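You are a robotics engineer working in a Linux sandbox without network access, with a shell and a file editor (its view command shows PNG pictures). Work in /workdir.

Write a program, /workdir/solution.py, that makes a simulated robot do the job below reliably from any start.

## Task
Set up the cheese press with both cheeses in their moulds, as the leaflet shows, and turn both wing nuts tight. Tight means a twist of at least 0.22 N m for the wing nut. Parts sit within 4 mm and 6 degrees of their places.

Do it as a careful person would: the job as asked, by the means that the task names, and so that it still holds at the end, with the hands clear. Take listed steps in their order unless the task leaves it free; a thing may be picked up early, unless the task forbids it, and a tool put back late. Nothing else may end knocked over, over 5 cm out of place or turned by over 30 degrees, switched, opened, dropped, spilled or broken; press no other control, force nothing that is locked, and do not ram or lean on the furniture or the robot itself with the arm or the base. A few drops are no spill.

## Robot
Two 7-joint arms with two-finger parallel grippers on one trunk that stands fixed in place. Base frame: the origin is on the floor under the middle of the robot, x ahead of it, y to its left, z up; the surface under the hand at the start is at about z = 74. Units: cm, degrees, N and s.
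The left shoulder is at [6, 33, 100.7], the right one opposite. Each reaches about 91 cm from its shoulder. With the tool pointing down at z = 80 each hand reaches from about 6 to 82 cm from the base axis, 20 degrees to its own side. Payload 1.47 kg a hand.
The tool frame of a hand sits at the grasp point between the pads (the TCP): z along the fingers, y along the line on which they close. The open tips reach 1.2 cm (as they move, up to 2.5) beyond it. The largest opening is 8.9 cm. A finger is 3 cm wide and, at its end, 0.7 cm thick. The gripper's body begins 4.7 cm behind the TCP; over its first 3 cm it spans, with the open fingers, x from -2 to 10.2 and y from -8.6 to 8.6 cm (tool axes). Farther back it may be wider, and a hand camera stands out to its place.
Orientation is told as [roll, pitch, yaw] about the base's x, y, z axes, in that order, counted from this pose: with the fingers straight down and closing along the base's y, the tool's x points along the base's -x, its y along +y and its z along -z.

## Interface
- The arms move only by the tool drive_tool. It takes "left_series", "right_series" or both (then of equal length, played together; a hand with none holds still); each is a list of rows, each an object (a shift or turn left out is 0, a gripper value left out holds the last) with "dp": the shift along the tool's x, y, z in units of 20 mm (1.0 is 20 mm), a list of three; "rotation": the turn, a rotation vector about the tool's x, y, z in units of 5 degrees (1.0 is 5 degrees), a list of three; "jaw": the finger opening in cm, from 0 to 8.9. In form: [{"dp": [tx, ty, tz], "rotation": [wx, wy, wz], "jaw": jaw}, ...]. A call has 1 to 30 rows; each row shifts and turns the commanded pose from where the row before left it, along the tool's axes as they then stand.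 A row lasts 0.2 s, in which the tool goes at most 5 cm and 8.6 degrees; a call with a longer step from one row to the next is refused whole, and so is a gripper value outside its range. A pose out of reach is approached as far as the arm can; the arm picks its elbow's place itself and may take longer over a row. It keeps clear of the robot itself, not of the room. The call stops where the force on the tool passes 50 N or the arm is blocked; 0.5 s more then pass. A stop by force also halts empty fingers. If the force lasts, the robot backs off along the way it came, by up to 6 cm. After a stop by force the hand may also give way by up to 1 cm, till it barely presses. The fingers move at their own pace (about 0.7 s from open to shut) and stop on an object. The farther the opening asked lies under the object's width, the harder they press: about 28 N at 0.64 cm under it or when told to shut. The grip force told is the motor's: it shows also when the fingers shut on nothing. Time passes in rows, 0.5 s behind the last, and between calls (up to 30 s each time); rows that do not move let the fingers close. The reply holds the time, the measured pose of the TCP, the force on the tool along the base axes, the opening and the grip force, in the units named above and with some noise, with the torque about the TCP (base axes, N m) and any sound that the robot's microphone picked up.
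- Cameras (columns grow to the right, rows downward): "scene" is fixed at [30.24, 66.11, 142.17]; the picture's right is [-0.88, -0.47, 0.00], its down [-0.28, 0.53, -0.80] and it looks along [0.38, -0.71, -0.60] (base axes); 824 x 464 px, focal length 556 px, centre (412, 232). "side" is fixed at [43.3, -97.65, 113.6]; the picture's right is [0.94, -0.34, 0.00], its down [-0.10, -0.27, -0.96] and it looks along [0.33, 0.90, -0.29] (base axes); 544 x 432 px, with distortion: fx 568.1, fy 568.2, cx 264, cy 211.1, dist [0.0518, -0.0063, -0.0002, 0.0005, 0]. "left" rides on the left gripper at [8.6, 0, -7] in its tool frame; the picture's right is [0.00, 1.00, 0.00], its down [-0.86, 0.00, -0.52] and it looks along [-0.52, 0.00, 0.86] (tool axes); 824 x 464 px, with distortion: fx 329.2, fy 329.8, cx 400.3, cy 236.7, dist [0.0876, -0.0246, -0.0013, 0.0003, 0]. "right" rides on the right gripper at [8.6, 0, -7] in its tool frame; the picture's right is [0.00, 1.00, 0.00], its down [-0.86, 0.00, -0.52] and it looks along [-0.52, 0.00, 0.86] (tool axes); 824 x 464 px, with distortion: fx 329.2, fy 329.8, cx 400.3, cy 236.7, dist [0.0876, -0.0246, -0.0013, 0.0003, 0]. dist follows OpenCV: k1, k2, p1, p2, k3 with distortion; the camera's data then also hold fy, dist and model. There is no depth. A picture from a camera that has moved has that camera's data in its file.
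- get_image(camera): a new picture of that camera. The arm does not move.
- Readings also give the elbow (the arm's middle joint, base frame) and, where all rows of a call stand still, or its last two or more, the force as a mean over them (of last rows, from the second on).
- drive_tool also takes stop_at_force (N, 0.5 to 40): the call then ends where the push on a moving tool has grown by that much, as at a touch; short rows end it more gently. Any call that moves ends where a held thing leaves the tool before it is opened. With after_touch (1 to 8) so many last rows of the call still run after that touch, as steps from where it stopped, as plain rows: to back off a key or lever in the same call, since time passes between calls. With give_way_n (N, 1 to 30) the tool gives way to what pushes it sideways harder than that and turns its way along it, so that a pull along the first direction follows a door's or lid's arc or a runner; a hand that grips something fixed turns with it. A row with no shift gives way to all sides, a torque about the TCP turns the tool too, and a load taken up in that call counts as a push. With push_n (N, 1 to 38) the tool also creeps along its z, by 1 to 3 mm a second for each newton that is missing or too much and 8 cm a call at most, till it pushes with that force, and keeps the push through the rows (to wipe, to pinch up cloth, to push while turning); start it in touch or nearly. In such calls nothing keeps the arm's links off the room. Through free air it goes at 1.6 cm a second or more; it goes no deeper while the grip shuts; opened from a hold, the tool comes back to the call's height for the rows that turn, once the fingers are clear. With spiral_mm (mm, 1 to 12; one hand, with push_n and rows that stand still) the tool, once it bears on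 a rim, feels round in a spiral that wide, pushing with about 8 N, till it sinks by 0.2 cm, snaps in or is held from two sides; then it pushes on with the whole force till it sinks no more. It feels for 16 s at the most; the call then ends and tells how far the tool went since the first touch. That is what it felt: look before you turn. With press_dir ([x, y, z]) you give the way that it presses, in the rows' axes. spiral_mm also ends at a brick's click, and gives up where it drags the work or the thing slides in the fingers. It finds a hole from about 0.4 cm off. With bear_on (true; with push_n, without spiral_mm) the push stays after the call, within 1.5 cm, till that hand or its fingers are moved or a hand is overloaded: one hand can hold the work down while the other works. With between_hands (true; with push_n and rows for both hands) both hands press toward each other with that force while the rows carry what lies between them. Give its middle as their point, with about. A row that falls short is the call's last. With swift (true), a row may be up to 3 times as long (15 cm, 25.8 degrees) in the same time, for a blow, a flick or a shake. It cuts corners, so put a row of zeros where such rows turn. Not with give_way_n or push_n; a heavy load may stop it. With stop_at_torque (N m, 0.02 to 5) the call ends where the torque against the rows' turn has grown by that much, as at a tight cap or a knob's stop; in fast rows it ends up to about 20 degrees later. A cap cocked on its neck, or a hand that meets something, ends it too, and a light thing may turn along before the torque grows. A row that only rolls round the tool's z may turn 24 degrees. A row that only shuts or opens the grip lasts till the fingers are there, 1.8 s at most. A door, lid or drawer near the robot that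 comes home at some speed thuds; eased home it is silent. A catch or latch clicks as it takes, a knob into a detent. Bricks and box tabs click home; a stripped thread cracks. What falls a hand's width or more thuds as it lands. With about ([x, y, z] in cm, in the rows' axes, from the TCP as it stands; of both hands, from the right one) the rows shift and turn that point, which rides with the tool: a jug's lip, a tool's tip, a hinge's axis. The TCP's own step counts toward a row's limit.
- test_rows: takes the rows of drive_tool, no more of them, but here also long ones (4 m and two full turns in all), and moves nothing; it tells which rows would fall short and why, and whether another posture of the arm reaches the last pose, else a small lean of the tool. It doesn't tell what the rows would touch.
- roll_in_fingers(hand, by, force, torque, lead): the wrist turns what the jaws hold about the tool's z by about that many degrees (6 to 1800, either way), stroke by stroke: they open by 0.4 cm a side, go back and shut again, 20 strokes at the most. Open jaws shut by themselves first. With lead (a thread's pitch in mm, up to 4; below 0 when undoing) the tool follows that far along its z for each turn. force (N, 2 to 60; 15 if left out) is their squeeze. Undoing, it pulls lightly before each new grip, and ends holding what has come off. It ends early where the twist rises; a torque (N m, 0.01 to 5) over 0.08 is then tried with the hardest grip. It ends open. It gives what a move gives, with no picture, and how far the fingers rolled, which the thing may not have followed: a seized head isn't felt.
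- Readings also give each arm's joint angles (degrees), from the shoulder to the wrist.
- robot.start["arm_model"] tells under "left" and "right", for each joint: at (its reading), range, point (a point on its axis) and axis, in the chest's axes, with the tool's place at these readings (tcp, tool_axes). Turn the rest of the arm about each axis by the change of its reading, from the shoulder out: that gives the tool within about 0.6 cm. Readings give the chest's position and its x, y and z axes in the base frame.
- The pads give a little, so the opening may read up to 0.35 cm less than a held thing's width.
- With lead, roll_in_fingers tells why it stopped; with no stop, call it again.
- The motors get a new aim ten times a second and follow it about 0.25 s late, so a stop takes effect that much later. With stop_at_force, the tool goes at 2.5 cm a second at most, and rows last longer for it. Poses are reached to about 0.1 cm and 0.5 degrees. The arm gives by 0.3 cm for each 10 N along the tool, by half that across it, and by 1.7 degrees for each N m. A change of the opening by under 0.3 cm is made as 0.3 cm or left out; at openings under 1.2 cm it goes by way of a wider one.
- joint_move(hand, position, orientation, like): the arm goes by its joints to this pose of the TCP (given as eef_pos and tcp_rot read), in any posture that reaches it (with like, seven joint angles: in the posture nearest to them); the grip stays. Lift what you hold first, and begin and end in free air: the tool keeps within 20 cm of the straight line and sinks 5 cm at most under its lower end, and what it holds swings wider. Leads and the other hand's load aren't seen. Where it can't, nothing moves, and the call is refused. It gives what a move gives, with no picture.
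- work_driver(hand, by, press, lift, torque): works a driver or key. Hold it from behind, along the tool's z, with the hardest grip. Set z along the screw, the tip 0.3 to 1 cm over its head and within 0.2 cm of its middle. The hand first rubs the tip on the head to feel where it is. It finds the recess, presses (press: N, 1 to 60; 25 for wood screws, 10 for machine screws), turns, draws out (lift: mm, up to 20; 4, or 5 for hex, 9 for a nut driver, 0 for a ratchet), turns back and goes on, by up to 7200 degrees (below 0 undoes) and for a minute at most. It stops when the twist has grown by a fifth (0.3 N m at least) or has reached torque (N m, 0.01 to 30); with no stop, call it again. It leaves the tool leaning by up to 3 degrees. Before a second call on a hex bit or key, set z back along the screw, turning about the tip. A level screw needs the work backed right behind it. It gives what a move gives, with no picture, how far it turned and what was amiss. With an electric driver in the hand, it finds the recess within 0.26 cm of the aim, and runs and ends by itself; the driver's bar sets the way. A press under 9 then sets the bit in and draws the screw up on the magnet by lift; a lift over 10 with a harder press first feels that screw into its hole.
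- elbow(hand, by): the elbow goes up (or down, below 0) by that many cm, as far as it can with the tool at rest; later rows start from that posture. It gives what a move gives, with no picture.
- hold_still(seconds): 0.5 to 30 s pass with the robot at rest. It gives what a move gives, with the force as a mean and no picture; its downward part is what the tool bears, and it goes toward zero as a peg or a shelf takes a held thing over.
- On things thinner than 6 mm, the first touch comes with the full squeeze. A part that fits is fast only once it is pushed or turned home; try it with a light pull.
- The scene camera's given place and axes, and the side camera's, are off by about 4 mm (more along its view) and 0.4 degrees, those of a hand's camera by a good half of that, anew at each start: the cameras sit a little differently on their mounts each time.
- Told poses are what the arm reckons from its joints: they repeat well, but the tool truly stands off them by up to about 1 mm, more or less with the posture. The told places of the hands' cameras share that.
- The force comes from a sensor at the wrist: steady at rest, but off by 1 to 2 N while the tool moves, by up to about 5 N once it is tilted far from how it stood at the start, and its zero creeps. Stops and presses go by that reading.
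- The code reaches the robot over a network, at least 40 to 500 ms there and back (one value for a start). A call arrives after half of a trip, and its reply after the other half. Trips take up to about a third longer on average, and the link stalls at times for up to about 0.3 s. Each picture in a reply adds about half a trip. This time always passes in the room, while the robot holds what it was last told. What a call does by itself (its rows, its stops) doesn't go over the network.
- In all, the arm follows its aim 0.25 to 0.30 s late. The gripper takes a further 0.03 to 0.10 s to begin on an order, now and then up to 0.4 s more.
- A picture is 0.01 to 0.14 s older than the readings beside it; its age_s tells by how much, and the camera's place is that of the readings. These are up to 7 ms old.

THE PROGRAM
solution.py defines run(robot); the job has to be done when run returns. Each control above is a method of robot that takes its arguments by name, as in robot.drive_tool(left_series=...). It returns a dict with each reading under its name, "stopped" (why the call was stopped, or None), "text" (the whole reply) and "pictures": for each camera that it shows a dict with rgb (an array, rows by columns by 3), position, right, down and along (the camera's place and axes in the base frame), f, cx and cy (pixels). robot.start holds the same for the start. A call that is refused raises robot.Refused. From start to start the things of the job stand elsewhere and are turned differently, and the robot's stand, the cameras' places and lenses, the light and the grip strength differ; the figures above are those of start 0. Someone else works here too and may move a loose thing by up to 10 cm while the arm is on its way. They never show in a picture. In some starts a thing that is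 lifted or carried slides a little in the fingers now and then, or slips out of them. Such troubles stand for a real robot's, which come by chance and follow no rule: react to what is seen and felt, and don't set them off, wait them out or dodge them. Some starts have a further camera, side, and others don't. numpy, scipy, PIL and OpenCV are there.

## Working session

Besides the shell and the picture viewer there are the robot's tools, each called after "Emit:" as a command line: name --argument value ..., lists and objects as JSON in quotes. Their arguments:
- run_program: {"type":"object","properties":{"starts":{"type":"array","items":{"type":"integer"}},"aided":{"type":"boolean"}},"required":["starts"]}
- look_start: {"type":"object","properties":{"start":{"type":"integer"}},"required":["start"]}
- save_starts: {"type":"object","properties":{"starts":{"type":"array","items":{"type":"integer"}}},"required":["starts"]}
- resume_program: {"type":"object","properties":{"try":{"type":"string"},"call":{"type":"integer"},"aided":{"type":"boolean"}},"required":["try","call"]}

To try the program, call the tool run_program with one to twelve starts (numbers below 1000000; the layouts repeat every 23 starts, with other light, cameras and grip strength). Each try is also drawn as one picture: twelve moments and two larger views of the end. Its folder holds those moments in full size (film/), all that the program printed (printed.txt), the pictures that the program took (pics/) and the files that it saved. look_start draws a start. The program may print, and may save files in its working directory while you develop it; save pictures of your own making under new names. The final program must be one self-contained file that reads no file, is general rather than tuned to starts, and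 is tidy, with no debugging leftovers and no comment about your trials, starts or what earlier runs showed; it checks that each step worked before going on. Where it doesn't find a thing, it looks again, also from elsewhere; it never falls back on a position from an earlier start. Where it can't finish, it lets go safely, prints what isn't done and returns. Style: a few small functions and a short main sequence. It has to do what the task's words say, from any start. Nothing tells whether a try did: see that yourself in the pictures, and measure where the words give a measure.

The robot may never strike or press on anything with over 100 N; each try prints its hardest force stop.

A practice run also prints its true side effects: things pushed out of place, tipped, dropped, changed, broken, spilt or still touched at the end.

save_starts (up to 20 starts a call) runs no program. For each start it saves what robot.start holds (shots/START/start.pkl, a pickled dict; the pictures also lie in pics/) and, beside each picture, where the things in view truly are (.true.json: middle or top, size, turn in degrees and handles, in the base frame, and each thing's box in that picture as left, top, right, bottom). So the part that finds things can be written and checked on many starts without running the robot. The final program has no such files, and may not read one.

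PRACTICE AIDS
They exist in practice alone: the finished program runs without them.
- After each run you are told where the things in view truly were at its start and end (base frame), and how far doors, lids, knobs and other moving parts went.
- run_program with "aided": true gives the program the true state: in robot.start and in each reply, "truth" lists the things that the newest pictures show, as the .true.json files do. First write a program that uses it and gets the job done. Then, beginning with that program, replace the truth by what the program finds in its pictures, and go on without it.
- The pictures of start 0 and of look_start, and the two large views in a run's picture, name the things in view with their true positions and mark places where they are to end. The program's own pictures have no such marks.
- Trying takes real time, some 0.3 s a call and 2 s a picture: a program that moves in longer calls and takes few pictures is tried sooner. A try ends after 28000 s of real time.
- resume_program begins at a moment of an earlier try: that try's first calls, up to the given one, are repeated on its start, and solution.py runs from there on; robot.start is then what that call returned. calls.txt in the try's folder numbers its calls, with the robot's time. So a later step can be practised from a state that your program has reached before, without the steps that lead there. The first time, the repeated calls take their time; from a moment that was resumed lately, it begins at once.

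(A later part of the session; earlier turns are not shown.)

View /workdir/tmp/a.png

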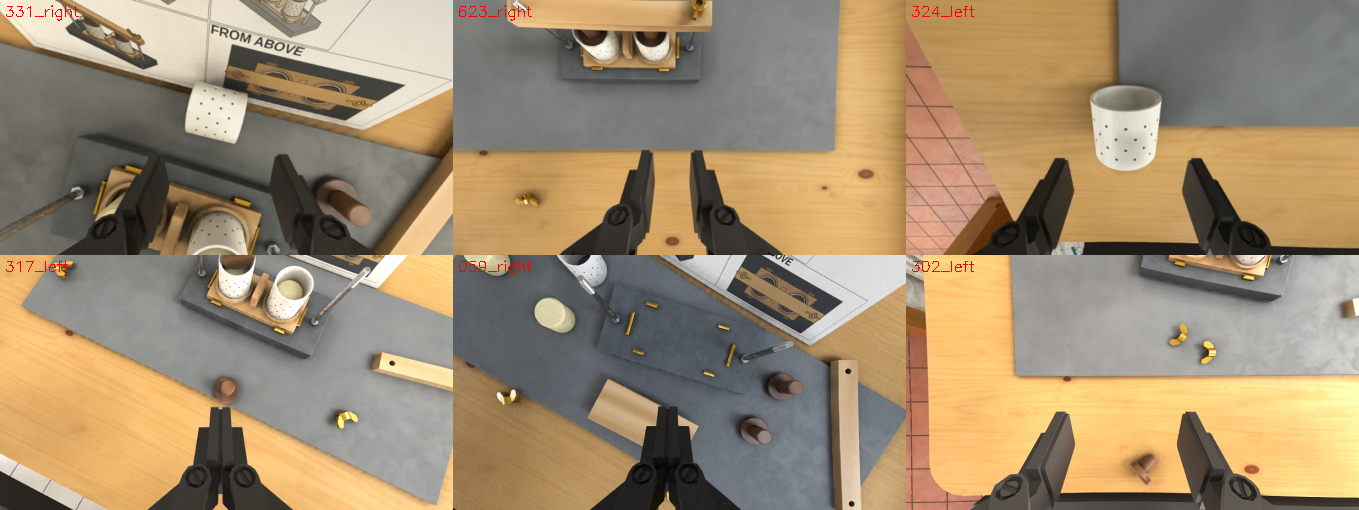

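```bash
cd /workdir; wc -l src/*.py; cat src/10_geometry.py src/20_shapes.py
```

```text
   90 src/10_geometry.py
  132 src/20_shapes.py
  222 src/30_vision.py
  142 src/40_arm.py
  314 src/50_bench.py
  232 src/60_handling.py
  273 src/70_press.py
   38 src/90_run.py
 1443 total
"""Sets up the cheese press as the leaflet shows and turns both wing nuts tight.

Units are cm, degrees, N and N m. A pose is a 4 x 4 matrix. A part's origin is the middle of its
underside, its z axis points up through it and its x axis runs along its length.
"""
from dataclasses import dataclass
from functools import cache, partial
from itertools import product

import cv2
import numpy as np
from numpy.linalg import inv, norm
from scipy.spatial.transform import Rotation

X, Y, Z = np.eye(3)
TABLE, SLATE = 74.0, 74.9       # heights of the table top and of the slate on it
SAFE = 99.5                     # a TCP this high carries any part over the rods
FINGERS_DOWN = np.diag([-1.0, 1.0, -1.0])       # the tool's axes at roll = pitch = yaw = 0


class Trouble(Exception):
    """A step did not work; a part may have been lost from sight by it."""

    def __init__(self, what, lost=None):
        super().__init__(what)
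        self.lost = lost


class Bump(Trouble):
    """The hand met something where nothing should be."""


class Refusal(Trouble):
    """The robot refused a call, and nothing moved."""


# ---------------------------------------------------------------- geometry

def unit(v):
    return v / norm(v, axis=-1, keepdims=True)


def shift(*v):
    pose = np.eye(4)
    pose[:3, 3] = np.hstack(v)
    return pose


def turn(axis, degrees=1.0):
    pose = np.eye(4)
    pose[:3, :3] = cv2.Rodrigues(np.radians(degrees) * np.asarray(axis, float))[0]
    return pose


def apply(pose, points):
    return points @ pose[:3, :3].T + pose[:3, 3]


def put(pose, point):
    """The same orientation at another point."""
    return shift(point - pose[:3, 3]) @ pose


def nudge(pose, step):
    """Shift by step[:3] and turn in place by step[3:], both along the base axes."""
    return put(turn(step[3:]) @ pose, pose[:3, 3] + step[:3])


def between(a, b):
    """The step that nudges pose a into pose b."""
    return np.r_[b[:3, 3] - a[:3, 3], Rotation.from_matrix(b[:3, :3] @ a[:3, :3].T).as_rotvec(degrees=True)]


def heading(v):
    return np.degrees(np.arctan2(v[1], v[0]))


def levelled(pose, height):
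    return shift(*pose[:2, 3], height) @ turn(Z, heading(pose[:3, 0]))


def angle(u, v):
    return np.degrees(np.arctan2(norm(np.cross(u, v)), u @ v))


def pointing(azimuth, lean=0.0):
    """Fingers down and leaning toward the azimuth; the camera is on that side."""
    return turn(Z, azimuth) @ turn(Y, -lean) @ turn(X, 180)


# ---------------------------------------------------------------- shapes

def circle(radius, z, x=0.0, corners=32):
    a = np.arange(corners) * 2 * np.pi / corners
    return np.c_[x + radius * np.cos(a), radius * np.sin(a), np.full(corners, z)]


def oblong(half_x, half_y, z, x=0.0, y=0.0):
    return np.array([[x + i * half_x, y + j * half_y, z] for i, j in ((1, 1), (-1, 1), (-1, -1), (1, -1))])


class Solid:
    """A convex solid through a stack of outlines. An edge is its two ends and its two faces' normals."""

    def __init__(self, *outlines):
        v = np.array(outlines, float)
        after = np.roll(v, -1, 1)
        self.middle = v.mean((0, 1))
        self.radius = norm(v - self.middle, axis=2).max()
        side = unit(np.cross(after[:-1] - v[:-1], v[1:] - v[:-1]))
        side *= np.sign(((v[:-1] - self.middle) * side).sum(-1, keepdims=True))
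        up = unit(np.cross(v[0, 1] - v[0, 0], v[0, 2] - v[0, 1]))
        cap = np.broadcast_to(up * np.sign(up @ (v[-1, 0] - v[0, 0])), v[:1].shape)
        faces = np.concatenate([-cap, side, cap])
        self.edges = np.concatenate([np.stack([v, after, faces[:-1], faces[1:]], 2),
                                     np.stack([v[:-1], v[1:], np.roll(side, 1, 1), side], 2)]).reshape(-1, 4, 3)
        self.normals = np.vstack([side.reshape(-1, 3), -cap[0, 0], cap[0, 0]])
        self.offsets = (self.normals * np.vstack([v[:-1].reshape(-1, 3), v[0, 0], v[-1, 0]])).sum(1)

    def distance(self, points):
        """How far the nearest point lies outside, at least."""
        points = points[norm(points - self.middle, axis=1) < self.radius + 3]
        return (points @ self.normals.T - self.offsets).max(1).min(initial=3.0)

    def hides(self, eye, points, grow):
        slope = (points - eye) @ self.normals.T
        cut = (self.offsets + grow - self.normals @ eye) / np.where(slope == 0, 1e-9, slope)
        return np.where(slope < 0, cut, 0).max(1) < np.where(slope >= 0, cut, 1).min(1)


def lathe(*profile, x=0.0, corners=32):
    return Solid(*[circle(radius, z, x, corners) for radius, z in profile])


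def block(half_x, half_y, low, high, x=0.0, y=0.0):
    return Solid(oblong(half_x, half_y, low, x, y), oblong(half_x, half_y, high, x, y))


def drawn(points, facing=Z, closed=True):
    """Edges that lie in a face."""
    a = np.array(points, float)
    normal = np.broadcast_to(facing, a.shape)
    return np.stack([a, np.roll(a, -1, 0), normal, normal], 1)[:None if closed else -1]


class Shape:
    """Solids, rims in their faces and dark lines on them, sampled along all edges. Few samples on long edges
    keep a shape from being found along just any straight line."""

    def __init__(self, solids, rims=(), lines=(), spacing=0.3, most=100):
        self.solids = solids
        edges = np.concatenate([s.edges for s in solids] + list(rims) + list(lines))
        counts = np.round(norm(edges[:, 1] - edges[:, 0], axis=1) / spacing).clip(1, most).astype(int)
        index = np.repeat(np.arange(len(edges)), counts)
        start, end, self.face_a, self.face_b = edges[index].transpose(1, 0, 2)
        self.points = start + (end - start) * np.concatenate([(np.arange(n) + 0.5) / n for n in counts])[:, None]
        self.tangents = unit(end - start)
        self.dark = index >= len(edges) - sum(map(len, lines))
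        bend = (self.face_a * self.face_b).sum(1)
        self.sharp = (bend < 0.5) | (bend > 0.999999)
        self.radius, self.height = norm(self.points[:, :2], axis=1).max(), self.points[:, 2].max()

    def hides(self, eye, points, grow):
        return np.any([s.hides(eye, points, grow) for s in self.solids], 0)

    def seen_from(self, eye):
        """Indices of the samples that show as edges."""
        a, b = (((eye - self.points) * face).sum(1) > 0 for face in (self.face_a, self.face_b))
        index = np.flatnonzero((a != b) | (a & b & self.sharp))
        return index[~self.hides(eye, self.points[index], -0.02)]


BOTH = (-1, 1)
BED_TOP, BOARD_TOP, ROD_TOP, ROD_X, RING_X = 2.7, 1.0, 15.1, 11.6, 4.8
WING = np.array([[0.8, 0.25], [1.45, 0.4], [2.2, 1.25], [2.3, 2.05], [2.0, 2.4], [1.35, 2.3], [0.8, 1.3]])
SHAPES = {
    "slate": Shape([block(42, 17, 0, 0.9)], spacing=1.0),
    "leaflet": Shape([Solid(oblong(23, 0.2, 0, y=-17.7), oblong(23, 0.2, 27, y=-32.5))], spacing=1.0),
    "bed": Shape([block(13.7, 6, 0, BED_TOP)]
                 + [block(0.3, 2, BED_TOP, 3.2, i * 9.19) for i in BOTH]
                 + [block(1, 0.3, BED_TOP, 3.2, i * 6.5, j * 4.19) for i in BOTH for j in BOTH]
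                 + [lathe((0.4, BED_TOP), (0.4, 14.95), (0.28, ROD_TOP), x=i * ROD_X, corners=16) for i in BOTH]),
    "drain board": Shape([block(8.8, 3.8, 0, BOARD_TOP), block(0.6, 2.4, BOARD_TOP, 3.8)],
                         [drawn(circle(r, 1.6, i * RING_X)) for i in BOTH for r in (3.52, 3.0)],
                         [drawn([[i * RING_X + k * half, j * y, BOARD_TOP] for k in BOTH], closed=False)
                          for i in BOTH for j in BOTH for y, half in ((0.6, 2.4), (1.8, 1.9))]),
    "cheese": Shape([lathe((2.15, 0), (2.49, 0.3), (2.49, 3.3), (2.15, 3.6))]),
    "mould": Shape([lathe((2.9, 0), (2.9, 5.6))], [drawn(circle(2.55, 5.6)), drawn(circle(2.55, 0), -Z)]),
    "follower": Shape([lathe((2.3, 0), (2.5, 0.2), (2.5, 1.2)), lathe((1.2, 1.2), (1.2, 4.8))]),
    "bar": Shape([block(13.6, 1.6, 0, 1.6)], [drawn(circle(0.48, 1.6, i * ROD_X, 16)) for i in BOTH], most=18),
    "wing nut": Shape([lathe((0.9, 0), (0.9, 1.3), corners=24)]
                      + [Solid(*[np.insert(WING * [i, 1], 1, j * 0.25, 1) for j in BOTH]) for i in BOTH],
                      [drawn(circle(0.42, 0, corners=12), -Z), drawn(circle(0.42, 1.3, corners=12))], spacing=0.15),
}


def tip_reach(opening):
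    """How far the fingertips stand beyond the TCP."""
    return np.sqrt(5.5 ** 2 - (opening / 2 - 0.9) ** 2) - 3.0


def hand_boxes(opening):
    """The gripper in its tool frame, as (low corner, high corner)."""
    y, tip = opening / 2, tip_reach(opening)
    side = [((-1.5, y, tip - 1), (1.5, y + 0.65, tip)), ((-1.5, y, tip - 4.2), (1.5, y + 1.3, tip - 1)),
            ((-1.4, y, tip - 6.2), (1.4, y + 2.6, tip - 4.2)), ((-0.7, y, -8.5), (0.7, 5.4 + 0.74 * y, tip - 5.8))]
    return side + [((a[0], -b[1], a[2]), (b[0], -a[1], b[2])) for a, b in side] + [
        ((-2.6, -5.1, -8), (2.6, 5.1, -4.7)), ((-3.7, -5.1, -15.5), (3.7, 5.1, -8)),
        ((-5.7, -1.6, -12.2), (-3.5, 1.6, -8.2)), ((7.3, -1.3, -10.2), (10.6, 1.3, -6.5)),
        ((3.3, -1.3, -13), (9, 1.3, -10)), ((-4.3, -4.3, -25), (4.3, 4.3, -15.5))]


@cache
def hand_points(opening):
    """Points over the gripper's surface."""
    points = []
    for low, high in hand_boxes(opening):
        grid = np.stack(np.meshgrid(*[np.linspace(a, b, int((b - a) / 0.7) + 2) for a, b in zip(low, high)]), -1)
        points.append(grid[((grid == low) | (grid == high)).any(-1)])
    return np.vstack(points)
```

```bash
cd /workdir; cat src/30_vision.py src/40_arm.py
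```

```text
# ---------------------------------------------------------------- seeing

# Colours, from the logs of red / green, green / blue and brightness, all relative to the slate.
COLOURS = {
    "slate": lambda r, y, v: (abs(r) < 0.08) & (abs(y) < 0.1) & (abs(v) < 0.5),
    "cheese": lambda r, y, v: (y > 0.1) & (y > 2.2 * r) & (y < 0.42) & (v > 0.25),
    "mould": lambda r, y, v: (r < 0.09) & (y < 0.11) & (v > 0.25),
    "follower": lambda r, y, v: (r > 0.16) & (r > y - 0.03) & (v < 0.2),
    **dict.fromkeys(["bar", "drain board"], lambda r, y, v: (r > -0.02) & (y > r.clip(0.1)) & (y < 0.46) & (v > -0.3)),
    **dict.fromkeys(["bed", "wing nut"], lambda r, y, v: (y > 0.62) & (y > 2.5 * r) & (v > -0.9)),
}
DIRECTIONS = 8


@dataclass(eq=False)
class Part:
    kind: str
    pose: np.ndarray
    support: float = 0.0        # the share of its edges that the last fit found

    @property
    def shape(self):
        return SHAPES[self.kind]

    @property
    def at(self):
        return self.pose[:3, 3]

    @property
    def points(self):
        return apply(self.pose, self.shape.points)

    @property
    def middle(self):
        return self.points.mean(0)

    @property
    def tilt(self):
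        return angle(self.pose[:3, 2], Z)


class View:
    """An undistorted picture of a hand's camera."""

    def __init__(self, arm):
        picture = arm.robot.get_image(camera=arm.side)["pictures"][arm.side]
        self.arm, self.tool = arm, arm.pose
        self.fingers = Shape([block(*(b - a)[:2] / 2, a[2], b[2], *(a + b)[:2] / 2)
                              for a, b in np.array(hand_boxes(arm.gap)[:8])])
        self.told = shift(picture["position"])
        self.told[:3, :3] = np.transpose([picture[name] for name in ("right", "down", "along")])
        self.lens = np.array([[picture["f"], 0, picture["cx"]], [0, picture.get("fy", picture["f"]), picture["cy"]],
                              [0, 0, 1]])
        self.size = picture["rgb"].shape[1::-1]
        maps = cv2.initUndistortRectifyMap(self.lens, np.array(picture.get("dist", np.zeros(5))), None, self.lens,
                                           self.size, cv2.CV_32FC1)
        self.valid = cv2.remap(np.pad(np.ones(np.subtract(self.size[::-1], 12), np.uint8), 6), *maps, cv2.INTER_NEAREST)
        rgb = cv2.remap(picture["rgb"], *maps, cv2.INTER_CUBIC, borderMode=cv2.BORDER_REPLICATE)
        rgb = cv2.GaussianBlur(rgb.astype(np.float32), (0, 0), 0.7)
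        self.rgb, self.lab = rgb.round().astype(np.uint8), cv2.cvtColor(rgb / 255, cv2.COLOR_RGB2Lab)
        self.cache = {}

    @property
    def pose(self):
        return self.told @ self.arm.mount

    @property
    def eye(self):
        return self.pose[:3, 3]

    def project(self, points):
        scaled = apply(inv(self.pose), points) @ self.lens.T
        return scaled[:, :2] / np.maximum(scaled[:, 2:], 1e-3)

    def normals(self, points, tangents):
        return unit(self.project(points + 0.01 * tangents) - self.project(points) + 1e-9)[:, ::-1] * [1, -1]

    def grey(self):
        """The middle colour of the greyish pixels, most of which are slate."""
        pixels = self.rgb[::4, ::4].reshape(-1, 3) + 1.0
        return np.median(pixels[(pixels.max(1) < 1.35 * pixels.min(1)) & (abs(pixels.mean(1) - 130) < 70)], 0)

    def coloured(self, kind):
        """For each pixel, how far off the nearest one of the kind's colour is."""
        r, g, b = np.log((self.rgb + 1.0) / self.arm.grey).transpose(2, 0, 1)
        mask = cv2.medianBlur(COLOURS[kind](r - g, g - b, g).astype(np.uint8), 3)
        return cv2.distanceTransform(1 - mask, cv2.DIST_L2, 3)

    def grooved(self, point):
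        """Whether thin dark lines cross a small level patch round the point."""
        patch = sample(self.lab, self.project(grid(0.1, 0.95, 0.95, 0) + point).reshape(19, 19, 2))[..., 0]
        return np.percentile(cv2.morphologyEx(patch, cv2.MORPH_BLACKHAT, np.ones((7, 7))), 90) > 8

    def edges(self, kind):
        """A map of nearness to the kind's colour and, stacked, a map of the edges beside it for each direction.
        Both run from 0 to 255."""
        if kind not in self.cache:
            far = self.coloured(kind)
            du, dv = (cv2.Sobel(self.lab, cv2.CV_32F, i, 1 - i, scale=1 / 8) for i in (1, 0))
            cos, sin = (du * du - dv * dv).sum(2), 2 * (du * dv).sum(2)
            gain = np.clip(np.hypot(cos, sin) ** 0.5 / 2.5 - 0.2, 0, 1) * np.clip(2 - far / 3, 0, 1) * self.valid
            double = np.arctan2(sin, cos)
            stack = [cv2.GaussianBlur(gain * np.maximum(np.cos(double - a), 0) ** 2, (0, 0), 1.5)
                     for a in np.arange(DIRECTIONS, dtype=np.float32) * 2 * np.pi / DIRECTIONS]
            self.cache = {kind: (np.uint8(255 - far.clip(0, 255)), np.uint8(255 * np.vstack(stack) + 0.5))}
        return self.cache[kind]

    def trace(self, part, others, width):
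        """Looks for the part's edges within about width pixels. Gives points, normals, misses and weights.
        Close by, where a pixel is finer than the shapes are true, coarser pixels are counted."""
        index = part.shape.seen_from(apply(inv(part.pose), self.eye))
        points = apply(part.pose, part.shape.points[index])
        clear = sample(self.valid, self.project(points)[None], cv2.INTER_NEAREST)[0] > 0
        screens = [(p.pose, p.shape, -0.02) for p in others if p is not part and p.kind != "slate"]
        for pose, shape, grow in screens + [(self.tool, self.fingers, 0.08)]:
            clear &= ~shape.hides(apply(inv(pose), self.eye), apply(inv(pose), points), grow)
        index, points = index[clear], points[clear]
        if len(index) < 8:
            return np.zeros((0, 3)), np.zeros((0, 2)), np.zeros(0), np.zeros(0)
        normals = self.normals(points, part.shape.tangents[index] @ part.pose[:3, :3].T)
        coarse = max(1, 26 / np.median(norm(points - self.eye, axis=1)))
        width *= coarse
        steps = np.arange(-3 * width - 2, 3 * width + 2.01, 0.5)
        line = self.project(points)[:, None] + normals[:, None] * steps[:, None]
        profile = np.mean([sample(self.lab, line + k * normals[:, None, ::-1] * [1, -1], cv2.INTER_CUBIC)
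                           for k in (-1.5, 0, 1.5)], 0)
        strength = np.where(part.shape.dark[index, None],
                            np.maximum(profile[:, :-8, 0] + profile[:, 8:, 0] - 2 * profile[:, 4:-4, 0], 0) / 2,
                            norm(profile[:, 5:-3] - profile[:, 3:-5], axis=2))
        before, here, after, steps = strength[:, :-2], strength[:, 1:-1], strength[:, 2:], steps[5:-5]
        merit = (here > before) * (here >= after) * np.minimum(here, 6) * np.exp(-0.5 * (steps / width) ** 2)
        best = np.arange(len(index)), merit.argmax(1)
        fine = 0.25 * (before - after)[best] / np.minimum((before - 2 * here + after)[best], -1e-6)
        weights = np.clip((here[best] - 0.7) / 3, 0, 1) * (merit[best] > 0)
        return points, normals / coarse, (steps[best[1]] + fine.clip(-1, 1)) / coarse, weights


def sample(image, pixels, method=cv2.INTER_LINEAR):
    return cv2.remap(image, pixels.astype(np.float32), None, method)


def match(kind, views, poses, offsets):
    """How well each pose, shifted by each offset, fits the edges: the mean of its two best views.
    No view holds the whole slate, so for it all views count."""
    shape, scores = SHAPES[kind], np.zeros((len(views), len(poses), len(offsets)), np.uint8)
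    for view, score in zip(views, scores):
        nearness, stack = view.edges(kind)
        middles = apply(poses[0], shape.points.mean(0)) + offsets
        ranges = norm(middles - view.eye, axis=1)
        reach = np.ptp(shape.points, axis=0).max() * 0.4 * view.lens[0, 0] / ranges
        near = sample(nearness, view.project(middles)[None], cv2.INTER_NEAREST)[0] > np.maximum(255 - reach, 0)
        near = np.flatnonzero(near | (kind == "slate"))
        if not len(near):
            continue
        camera = view.lens @ inv(view.pose)[:3]
        moved = (offsets[near] @ camera[:, :3].T).astype(np.float32).T[:, :, None]
        for pose, row in zip(poses, score):
            typical = shift(offsets[ranges.argmin()]) @ pose
            index = shape.seen_from(apply(inv(typical), view.eye))
            index = index[np.linspace(0, len(index) - 1, 70).astype(int)]
            normals = view.normals(apply(typical, shape.points[index]), shape.tangents[index] @ pose[:3, :3].T)
            layer = np.round(heading(normals.T) / 180 * DIRECTIONS) % DIRECTIONS * view.size[1]
            u, v, w = moved + apply(camera, apply(pose, shape.points[index])).astype(np.float32).T[:, None]
            v = np.clip(v / w, 0, view.size[1] - 1) + layer.astype(np.float32)
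            row[near] = cv2.remap(stack, u / w, v, cv2.INTER_NEAREST).mean(1)
    scores.sort(0)
    return scores[0 if kind == "slate" else -2:].mean(0, np.float32)


def fit(parts, views, others=(), widths=(3, 2, 1.2, 1, 1), arms=(), resting=()):
    """Moves the parts, and the camera mounts of the arms given, till their edges meet those in the views.
    The resting ones keep their tilt and nearly their height."""
    loose = list(parts) + list(arms)
    first = [part.pose for part in parts]
    at_rest, free = [1, 1, 25 * len(views), 1e3, 1e3, 0.15], [1, 1, 1, 0.15, 0.15, 0.15]
    trust = np.diag(np.ravel([at_rest if part in resting else free for part in parts] + [[2] * 6] * len(arms))) ** 2
    for width in widths:
        slopes, misses, weights = [], [], []
        for i, part in enumerate(parts):
            traces = [(view, *view.trace(part, others, width)) for view in views]
            found = np.concatenate([weight * (abs(miss) < 1) for _, _, _, miss, weight in traces])
            part.support = found.sum() / (len(found) + 10)
            for view, points, normals, miss, weight in traces:
                pull = np.stack([((view.project(points + 1e-3 * a) - view.project(points)) * normals).sum(1)
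                                 for a in (X, Y, Z)], 1) * 1e3
                slope = np.zeros((len(points), len(loose), 6))
                slope[:, i] = np.c_[pull, np.radians(np.cross(points - part.at, pull))]
                if view.arm in arms:
                    axes, spin = view.pose[:3, :3], np.radians(np.cross(points - view.eye, pull))
                    slope[:, loose.index(view.arm)] = -np.c_[pull @ axes, spin @ axes]
                slopes.append(slope.reshape(-1, 6 * len(loose)))
                misses.append(miss)
                weights.append(weight ** 2)
        slope, miss, weight = map(np.concatenate, (slopes, misses, weights))
        back = np.concatenate([between(p.pose, pose) for p, pose in zip(parts, first)]
                              + [between(arm.mount, np.eye(4)) for arm in arms])
        step = np.zeros(len(back))
        for _ in range(5):
            weighted = slope.T * weight / (1 + ((slope @ step - miss) / (0.5 * width)) ** 2)
            step = np.linalg.solve(weighted @ slope + trust, weighted @ miss + trust @ back)
        for part, change in zip(parts, step.reshape(-1, 6)):
            part.pose = nudge(part.pose, change)
        for arm, change in zip(arms, step.reshape(-1, 6)[len(parts):]):
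            arm.mount = arm.mount @ nudge(np.eye(4), change)


def grid(step, *reach):
    axes = [np.arange(-int(r / step), int(r / step) + 1) * step for r in reach]
    return np.stack(np.meshgrid(*axes), -1).reshape(-1, 3)


def best_fit(kind, views, poses, offsets, others, tries=4):
    """Fits the part from the best few matches and gives the fit that finds most of its edges."""
    scores, found = match(kind, views, poses, offsets), []
    for _ in range(tries):
        i, j = np.unravel_index(scores.argmax(), scores.shape)
        scores[i, norm(offsets - offsets[j], axis=1) < 0.5] = 0
        found.append(Part(kind, shift(offsets[j]) @ poses[i]))
        fit(found[-1:], views, others)
    return max(found, key=lambda part: part.support)


# ---------------------------------------------------------------- arms

STILL = {"dp": [0.0, 0.0, 0.0]}


class Arm:
    """One arm: its readings, its kinematics and its moves."""
    reading = {}        # the robot's latest reply, shared by both arms

    def __init__(self, robot, side):
        model, chest = robot.start["arm_model"][side], np.array(robot.start["chest position"])
        self.robot, self.side, self.sign = robot, side, 1 if side == "left" else -1
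        self.home, self.limits = np.array(model["at"]), np.array(model["range"]) + [4, -4]
        self.limits[3, 0] = 27          # short of a straight elbow
        self.pivots, self.axes = np.array(model["point"]) + chest, unit(np.array(model["axis"]))
        self.home_pose = shift(chest + model["tcp"])
        self.home_pose[:3, :3] = np.transpose(model["tool_axes"])
        self.mount = np.eye(4)          # how the camera sits off its told place
        self.grey = None                # the slate's colour as the camera sees it
        self.load, self.hold = None, None       # the part held, and its pose in the tool's frame
        self.grip = 0.0                 # the opening with which it is held
        self.bumps = []                 # the goals on the way to which the hand met something
        Arm.reading = robot.start

    def read(self, name):
        return np.array(Arm.reading[f"{self.side}_{name}"], float)

    @property
    def pose(self):
        pose = shift(self.read("eef_pos"))
        pose[:3, :3] = Rotation.from_euler("xyz", self.read("tcp_rot"), degrees=True).as_matrix() @ FINGERS_DOWN
        return pose

    @property
    def gap(self):
        return float(self.read("finger_gap"))

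    def bearing(self, point):
        return heading(point - self.pivots[0])

    def twist(self, tool):
        """How far the camera's side is turned from straight away from the shoulder."""
        return (heading(np.cross(Z, tool[:3, 1])) - self.bearing(tool[:3, 3]) + 180) % 360 - 180

    def strain(self, tool):
        """A cost for how far the wrist is twisted and how far out it stands."""
        return (self.twist(tool) / 130) ** 2 + ((norm((apply(tool, -25 * Z) - self.pivots[0])[:2]) - 45) / 25) ** 2

    def forward(self, joints):
        """The tool's pose and the pivots and axes of the joints."""
        pose, pivots, axes = np.eye(4), [], []
        for pivot, axis, change in zip(self.pivots, self.axes, joints - self.home):
            pivots.append(apply(pose, pivot))
            axes.append(pose[:3, :3] @ axis)
            pose = pose @ shift(pivot) @ turn(axis, change) @ shift(-pivot)
        return pose @ self.home_pose, np.array(pivots), np.array(axes)

    def posture(self, goal):
        """Joint angles that reach the goal with the elbow up and the wrist bent, or None."""
        joints = np.array([-self.sign * self.bearing(goal[:3, 3]), 15, 0, 100, 0, 50, self.sign * self.twist(goal)])
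        ease = np.array([1, 1, 0.3, 1, 1, 1, 1])
        for _ in range(40):
            joints = np.clip(joints, *self.limits.T)
            pose, pivots, axes = self.forward(joints)
            error = between(pose, goal) * [1, 1, 1, 0.35, 0.35, 0.35]
            if norm(error) < 0.02:
                return joints if joints[5] > 10 else None
            slope = np.vstack([np.cross(axes, pose[:3, 3] - pivots).T, 20 * axes.T]) * ease
            step = np.degrees(slope.T @ np.linalg.solve(slope @ slope.T + np.eye(6), error)) * ease
            joints = joints + step * min(1, 25 / abs(step).max())
        return None

    def hover(self, goal, height=SAFE):
        """The goal raised to the height and drawn back till it is within reach, or None."""
        high = shift(0, 0, max(height - goal[2, 3], 0)) @ goal
        back = unit((self.pivots[0] - goal[:3, 3]) * [1, 1, 0])
        poses = (shift(back * cm) @ high for cm in (0, 2, 4, 6, 9, 12))
        return next((pose for pose in poses if self.posture(pose) is not None), None)

    def call(self, control, **arguments):
        """Uses a control of the robot; tells whether it was stopped."""
        try:
            Arm.reading = getattr(self.robot, control)(**arguments)
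        except self.robot.Refused as refused:
            raise Refusal(str(refused)) from refused
        if self.load:
            self.load.pose = self.pose @ self.hold
            if self.gap < max(self.grip - 0.7, 0.2):
                part, self.grip = self.load, self.gap
                self.load = part if self.gap >= 0.2 else None
                raise Trouble(f"the {part.kind} slipped {'in' if self.load else 'out of'} the fingers", part)
        return bool(Arm.reading["stopped"])

    def swing(self, goal, joints=None, splits=3):
        """Goes through free air by the joints; where the robot finds no way, in two halves."""
        joints = self.posture(goal) if joints is None else joints
        angles = Rotation.from_matrix(goal[:3, :3] @ FINGERS_DOWN).as_euler("xyz", degrees=True)
        try:
            if self.call("joint_move", hand=self.side, position=goal[:3, 3].tolist(),
                         orientation=angles.tolist(), like=joints.tolist()):
                raise Bump(Arm.reading["stopped"])
        except Refusal:
            if not splits:
                raise
            half = (self.read("joint angles") + joints) / 2
            self.swing(put(self.forward(half)[0], (self.pose + goal)[:3, 3] / 2 + Z), half, splits - 1)
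            self.swing(goal, joints, splits - 1)

    def play(self, rows, **options):
        """Plays rows; tells whether they were stopped."""
        return any(self.call("drive_tool", **{f"{self.side}_series": rows[first:first + 30]}, **options)
                   for first in range(0, len(rows), 30))

    def line(self, goal, step=2.5, **options):
        """Goes straight to the goal, step cm a row; tells whether it was stopped."""
        start = self.pose
        way = between(start, goal)
        count = int(max(norm(way[:3]) / step, norm(way[3:]) / 6)) + 1
        axes = [nudge(start, way * i / count)[:3, :3] for i in range(count)]
        return self.play([{"dp": (way[:3] @ a / count / 2).tolist(), "rotation": (way[3:] @ a / count / 5).tolist()}
                          for a in axes] + [STILL], **options)

    def glide(self, goal):
        """Goes slowly to a goal near other things, where nothing should be in the way."""
        if self.line(goal, 0.5, stop_at_force=7) or norm(between(self.pose, goal)[:3]) > 0.8:
            self.bumps.append(goal)
            raise Bump(Arm.reading["stopped"] or "the arm fell short")

    def feel(self, goal, force=3):
        """Goes very slowly toward the goal till it touches; gives the way that is left."""
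        self.line(goal, 0.12, stop_at_force=force)
        return norm(between(self.pose, goal)[:3])

    def roll(self, degrees, step, **options):
        """Turns the hand clockwise about its own axis, step degrees a row; tells whether it was stopped."""
        count = int(abs(degrees) / step) + 1
        return self.play([{"rotation": [0.0, 0.0, float(degrees / count / 5)]}] * count, **options)

    def jaws(self, opening):
        self.play([{"jaw": float(np.clip(opening, 0, 8.9))}])
```

```bash
cd /workdir; cat src/50_bench.py
```

```text
# ---------------------------------------------------------------- the bench

STOCK = {"slate": 1, "bed": 1, "drain board": 1, "cheese": 2, "mould": 2, "follower": 2, "bar": 1, "wing nut": 2}
ROUND = ("cheese", "mould", "follower")
SEEN = {"slate": 0.4, "bed": 0.3, "drain board": 0.4}       # the support that counts as seen; else 0.5
WHOLE_TABLE = np.array([62, -3, SLATE]), (28, 58)           # the middle of the area searched, and its reach
# The slants in which parts may rest: as they are laid out, fallen over, or propped up by other things
LAID_OUT = {"wing nut": [turn(X, a) @ turn(Z, b) for a, b in ((90, 0), (90, 17), (90, -17), (125, 0), (65, 0))]}
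FALLEN = {**LAID_OUT, "cheese": [turn(X, 90)], "mould": [turn(X, 90)], "follower": [turn(X, 110)]}
PROPPED = {**dict.fromkeys(["cheese", "mould"], [turn(X, a) for a in range(15, 90, 15)]),
           "follower": [turn(X, a) for a in range(20, 181, 20)],
           "bar": [turn(Y, a) @ turn(X, b) for a in range(0, 45, 4) for b in (-30, 0, 30, 90)],
           "drain board": [turn(Y, a) @ turn(X, b) for a in (0, 8, 16, 24) for b in range(-30, 31, 10)]}


def seen(part):
    return part.support > SEEN.get(part.kind, 0.5)


def lying(part):
    return part.kind in (*ROUND, "wing nut") and part.tilt > 40


def stands(part, level):
    """Whether the part is about upright at about that height."""
    return bool(level) and abs(part.at[2] - level) < 0.8 and np.radians(part.tilt) * part.shape.radius < 0.4


def attitudes(kind, slants):
    """The poses of a kind, upright or in one of its slants, at the origin and on the plane z = 0."""
    yaws = {"slate": range(78, 103), "bar": range(0, 180, 3), "wing nut": range(0, 180, 15)}
    turns = [turn(Z, yaw) for yaw in ([0] if kind in ROUND else yaws.get(kind, range(0, 180, 4)))]
    step = {"bar": 3, "drain board": 6}.get(kind, 15)
    turns += [turn(Z, yaw) @ slant for yaw in range(0, 360, step) for slant in slants.get(kind, ())]
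    clouds = [apply(pose, SHAPES[kind].points) for pose in turns]
    return [shift(-cloud[:, :2].mean(0), -cloud[:, 2].min()) @ pose for pose, cloud in zip(turns, clouds)]


def cells(points):
    """Where points lie in a map of the table with five cells to the cm."""
    return (points[..., :2] + [0, 80]) * 5


def aim(point, azimuth, lean, distance):
    """The tool pose whose camera has the point at that distance, just above the middle of its picture."""
    return put(pointing(azimuth, lean), point) @ shift(distance * np.array([0.44, 0, -0.9]) - [8.6, 0, -7])


def facing(views, part):
    """The three views that look most squarely at the part."""
    return sorted(views, key=lambda view: angle(part.at - view.eye, view.pose[:3, :3] @ [0, -0.2, 1]))[:3]


def cheapest(options, guess, extra, enough=12):
    """The least of guess + extra and its option. The dear extra is worked out in the order of the guesses,
    and only till enough options have proved possible."""
    least, best = np.inf, None
    for cost, option in sorted(((guess(option), option) for option in options), key=lambda pair: pair[0]):
        if cost >= least or not enough:
            break
        cost += extra(option)
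        enough -= bool(cost < np.inf)
        if cost < least:
            least, best = cost, option
    return least, best


class Bench:
    """Both arms, and where everything is believed to be."""

    def __init__(self, robot):
        self.arms = [Arm(robot, side) for side in ("left", "right")]
        self.parts = []

    def all(self, kind):
        return [part for part in self.parts if part.kind == kind]

    def one(self, kind):
        return self.all(kind)[0]

    def besides(self, part):
        return [other for other in self.parts if other is not part]

    def on_slate(self, points, margin=0.0):
        return (abs(apply(inv(self.one("slate").pose), points)[..., :2]) < np.array([42, 17]) - margin).all(-1)

    def floor(self, points):
        return np.where(self.on_slate(points, 0.3), SLATE, TABLE)

    def ground(self, part):
        """The height of what the part rests on."""
        lowest = part.points[:, 2].min()
        return lowest if lowest > SLATE + 1.6 else float(self.floor(part.middle))

    def footing(self, part):
        """The height at which the part would stand where it is; None where it would tip over the slate's edge."""
        if part.at[2] > SLATE + 1.6:
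            return SLATE + PLACES[part.kind][0] if part.kind in ROUND else None
        if not self.all("slate") or self.on_slate(part.middle, 0.2):
            return TABLE if part.kind == "slate" else SLATE
        return None if self.on_slate(part.points, 0.4).any() else TABLE

    def sunk(self, part):
        """Whether the part would lie well inside the table or the slate, as no true fit does."""
        floor = self.floor(part.points) if self.all("slate") else TABLE
        return np.percentile(floor - part.points[:, 2], 90) > 0.6

    # ---- moving about

    def rise(self, arm):
        """Up to the safe height."""
        goal = arm.hover(arm.pose) if arm.pose[2, 3] < SAFE - 3 else None
        if goal is not None and arm.line(goal):
            raise Bump(Arm.reading["stopped"])

    def park(self, arm):
        home = put(pointing(0), np.array([36, 42 * arm.sign, 106]))
        if norm(between(arm.pose, home)[:3]) > 3:
            self.rise(arm)
            arm.swing(home)

    def travel(self, arm, goal):
        """To a pose, by way of the safe height, with the other arm out of the way."""
        self.park(self.arms[1 - self.arms.index(arm)])
        self.rise(arm)
        above = arm.hover(goal)
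        if above is None:
            raise Trouble("a place is out of reach")
        arm.swing(above)
        way = between(arm.pose, goal)
        if norm(way[:3]) > 6 and arm.line(nudge(goal, -way * 5 / norm(way[:3]))):
            raise Bump(Arm.reading["stopped"])
        if norm(way[:3]) > 0.5:
            arm.glide(goal)

    def crowding(self, points, without=()):
        """A cost for how near the points come to things; infinite where they would touch."""
        room = [points[:, 2].min() - TABLE]
        for part in self.parts:
            if part not in without:
                local = apply(inv(part.pose), points)
                room += [solid.distance(local) for solid in part.shape.solids]
                if part.kind == "slate":        # what stands beyond the ends of the table is not known
                    room.append(np.maximum(59 - abs(local[:, 0]), local[:, 2] - 18).min())
        return np.inf if min(room) < 0.15 else (np.maximum(1.5 - np.array(room), 0) ** 2).sum()

    def awkwardness(self, arm, tools, opening, part, hold=None):
        """A cost for coming down to the first of the tool poses, with the part in hand if hold is given,
        and going on through the others; infinite where that can't be done."""
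        hand = hand_points(opening)
        loaded = hand if hold is None else np.vstack([hand, apply(hold, part.shape.points)])
        cost = self.crowding(apply(tools[0], loaded), [part])
        cost += sum(self.crowding(apply(tool, hand), [part]) for tool in tools[1:])
        if cost == np.inf or any(arm.posture(tool) is None for tool in tools):
            return np.inf
        above = arm.hover(tools[0])
        if above is None:
            return np.inf
        way = between(tools[0], above)
        if norm(way[:2]) > 1:
            cost += max(self.crowding(apply(nudge(tools[0], way * k), loaded), [part]) for k in (0.2, 0.4, 0.6))
        for tool, bump in product(tools, arm.bumps):
            cost += 6 * np.exp(-norm(between(tool, bump) / [3, 3, 3, 35, 35, 35]) ** 2)
        return cost + norm(way[:2]) / 6

    # ---- finding things

    def view_over(self, arm, point, azimuth, lean=30, distance=40):
        goal = arm.hover(aim(point, azimuth, lean, distance))
        if goal is None:
            return []
        self.travel(arm, goal)
        return [View(arm)]

    def overview(self, step_aside):
        """Pictures of the whole table from above."""
        return [view for arm in self.arms for x, y, azimuth in ((51, 32, 0), (51, 8, 0), (64, 10, -45), (66, 30, 50))
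                for view in self.view_over(arm, np.array([x + step_aside, (y - step_aside) * arm.sign, TABLE]),
                                           azimuth * arm.sign)]

    def views_around(self, point):
        """Pictures of a place from three sides."""
        arm = min(self.arms, key=lambda arm: norm(point - arm.pivots[0]))
        return [view for twist, lean in ((-60, 40), (0, 30), (60, 40))
                for view in self.view_over(arm, point, arm.bearing(point) + twist, lean, 33)]

    def refit(self, part, views, reach=0.45, moves=(np.eye(4),), level=None, doubt=0.08):
        """Fits the part anew near its believed pose, also moved about its middle; tells whether it is seen there.
        It keeps its tilt and height, or stands upright on the level, unless the views clearly show otherwise."""
        others = self.besides(part)
        poses = [shift(part.middle) @ move @ shift(-part.middle) @ part.pose for move in moves]
        stayed = Part(part.kind, part.pose)
        fit([stayed], views, others)
        matched = best_fit(part.kind, views, poses, grid(reach / 3.01, reach, reach, reach * 0.7), others)
        free = max(stayed, matched, key=lambda found: found.support)
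        level = level or self.footing(free)
        if not level and not lying(part):
            doubt = 0
        elif part.kind == "cheese":     # it shows little more than its outline
            doubt += 0.2
        sagged = any(arm.load is part for arm in self.arms) and free.at[2] < level
        upright = stands(free, level) and not sagged        # bright things look nearer than they are
        rest = next((levelled(p.pose, level) for p in (part, free) if stands(p, level)), part.pose)
        slid = np.r_[(free.middle - Part(part.kind, rest).middle)[:2], 0, 0, 0, between(rest, free.pose)[5]]
        choices = [] if upright else [(free.support - doubt, free)]
        for start, bonus in ((rest, 0.04), (nudge(rest, slid), 0)):
            resting = Part(part.kind, start)
            fit([resting], views, others, resting=[resting])
            rise = resting.at[2] - rest[2, 3]
            resting.pose = shift(0, 0, -rise) @ resting.pose
            choices.append(((resting.support + bonus) * (upright or abs(rise) < 0.35), resting))
        best = max(choices, key=lambda choice: choice[0])[1]
        part.pose, part.support = best.pose, max(best.support, free.support * upright)
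        return seen(part)

    def examine(self, part, view):
        """Fits a small part anew in whatever way it may be lying; tells whether it is seen.
        One picture tells little of its distance, so it is slid along the line of sight onto the ground."""
        height = max(self.ground(part), TABLE + 0.45)
        poses = [shift(*part.middle[:2], height) @ pose for pose in attitudes(part.kind, FALLEN)]
        found = best_fit(part.kind, [view], poses, grid(0.3, 1.6, 1.6, 0.65), self.besides(part), 8)
        if not seen(found):
            return False
        found.pose = found.pose @ turn(Z, 180 * (found.pose[:3, 0] @ part.pose[:3, 0] < 0))
        for _ in range(2):
            ray, ground = found.middle - view.eye, height if height > SLATE else self.floor(found.points)
            part.pose = found.pose = shift(ray / ray[2] * (ground - found.points[:, 2]).max()) @ found.pose
            fit([found], [view], self.besides(part))
        return self.refit(part, [view], 0.3, doubt=1 if lying(part) else 0.08)

    def relief(self, kind):
        """A map of the heights at which a part of the kind would meet something from above."""
        heights = np.full((800, 600), TABLE if kind == "slate" or self.all("slate") else SLATE, np.float32)
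        solids = [apply(part.pose, solid.edges[:, 0]) for part in self.parts for solid in part.shape.solids]
        for corners in sorted(solids * (kind in PLACES), key=lambda corners: corners[:, 2].max()):
            cv2.fillConvexPoly(heights, cv2.convexHull(cells(corners).round().astype(np.int32)), corners[:, 2].max())
        return cv2.erode(heights, np.ones((5, 5)))

    def best_candidate(self, kind, views, area, slants, highest):
        """The best fit among the spots that look most like the kind and that no known part explains. Each attitude
        is lowered onto each spot of the area, and counts if it touches down no higher than that over the slate."""
        spots, relief = area[0] + grid(0.6, *area[1], 0), self.relief(kind)
        for part in self.all(kind):
            spots = spots[norm((spots - part.middle)[:, :2], axis=1) > 3]
        scores, bests, found = np.zeros(len(spots)), np.zeros((len(spots), 4, 4)), []
        outline = SHAPES[kind].points[::len(SHAPES[kind].points) // 80]
        for pose in attitudes(kind, slants):
            points = apply(pose, outline)
            heights = (sample(relief, cells(spots[:, None] + points), cv2.INTER_NEAREST) - points[:, 2]).max(1)
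            spots[:, 2] = np.minimum(heights, SLATE + highest)
            score = match(kind, views, [pose], spots)[0] * (heights < SLATE + highest)
            better = score >= scores
            scores[better], bests[better] = score[better], pose
            bests[better, :3, 3] += spots[better]
        while len(found) < (3 if any(seen(part) for _, part in found) else 8):
            best = scores.argmax()
            part = Part(kind, bests[best])
            self.refit(part, views if kind == "slate" else facing(views, part), 0.9, doubt=0.2)
            part.support *= not self.sunk(part)
            found.append((scores[best] * part.support, part))
            scores[norm((spots - spots[best])[:, :2], axis=1) < 3] = 0
        return max(found, key=lambda pair: (seen(pair[1]), pair[0]))[1]

    def search(self, part):
        """Finds a part that may not be where it was believed to be: near there, else anywhere."""
        below, found = np.r_[part.middle[:2], SLATE], Part(part.kind, part.pose)
        views = self.views_around(below) or self.overview(0)
        self.parts.remove(part)
        try:
            self.refit(found, views)
            for slants in (FALLEN, PROPPED):
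                if found.support < 0.8:
                    rival = self.best_candidate(part.kind, views, (below, (13, 13)), slants, 14)
                    found = rival if rival.support > found.support + 0.05 else found
            for step_aside in (0, -6, 6):
                if not seen(found):
                    found = self.best_candidate(part.kind, self.overview(step_aside), WHOLE_TABLE, FALLEN, 4)
        finally:
            self.parts.append(part)
        if not seen(found):
            raise Trouble(f"the {part.kind} can't be found", part)
        part.pose, part.support = found.pose, found.support

    def take_stock(self, kinds, views):
        for kind in kinds:
            while len(self.all(kind)) < STOCK[kind]:
                self.parts.append(self.best_candidate(kind, views, WHOLE_TABLE, LAID_OUT, 0.5))
                if not seen(self.parts[-1]):
                    self.search(self.parts[-1])

    def calibrate(self, views):
        """Finds how each camera sits on its hand, from pictures of the bed and the drain board with the hand turned."""
        top = self.one("bed").at + BED_TOP * Z
        views = views + [view for arm in self.arms[::-1] for twist, lean in ((-80, 15), (0, 45), (80, 15))
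                         for view in self.view_over(arm, top, arm.bearing(top) + twist, lean, 28)]
        fit(self.parts, views, self.parts, (5, 4, 3, 2, 1.5, 1, 1), self.arms)
        for part in self.parts:
            self.refit(part, views)
        fit(self.parts, views, self.parts, (2, 1.5, 1, 1), self.arms, [part for part in self.parts if part.tilt < 0.1])

    def survey(self):
        """Finds all the parts."""
        self.parts, views = [], self.overview(0)
        for arm in self.arms:
            arm.grey = np.median([view.grey() for view in views if view.arm is arm], 0)
        self.take_stock(["bed", "drain board"], views)
        self.calibrate(views)
        self.take_stock(["slate"], views)
        slate = self.one("slate")
        slate.pose = levelled(slate.pose, TABLE)
        self.take_stock(STOCK, views)
        self.parts.append(Part("leaflet", slate.pose))
```

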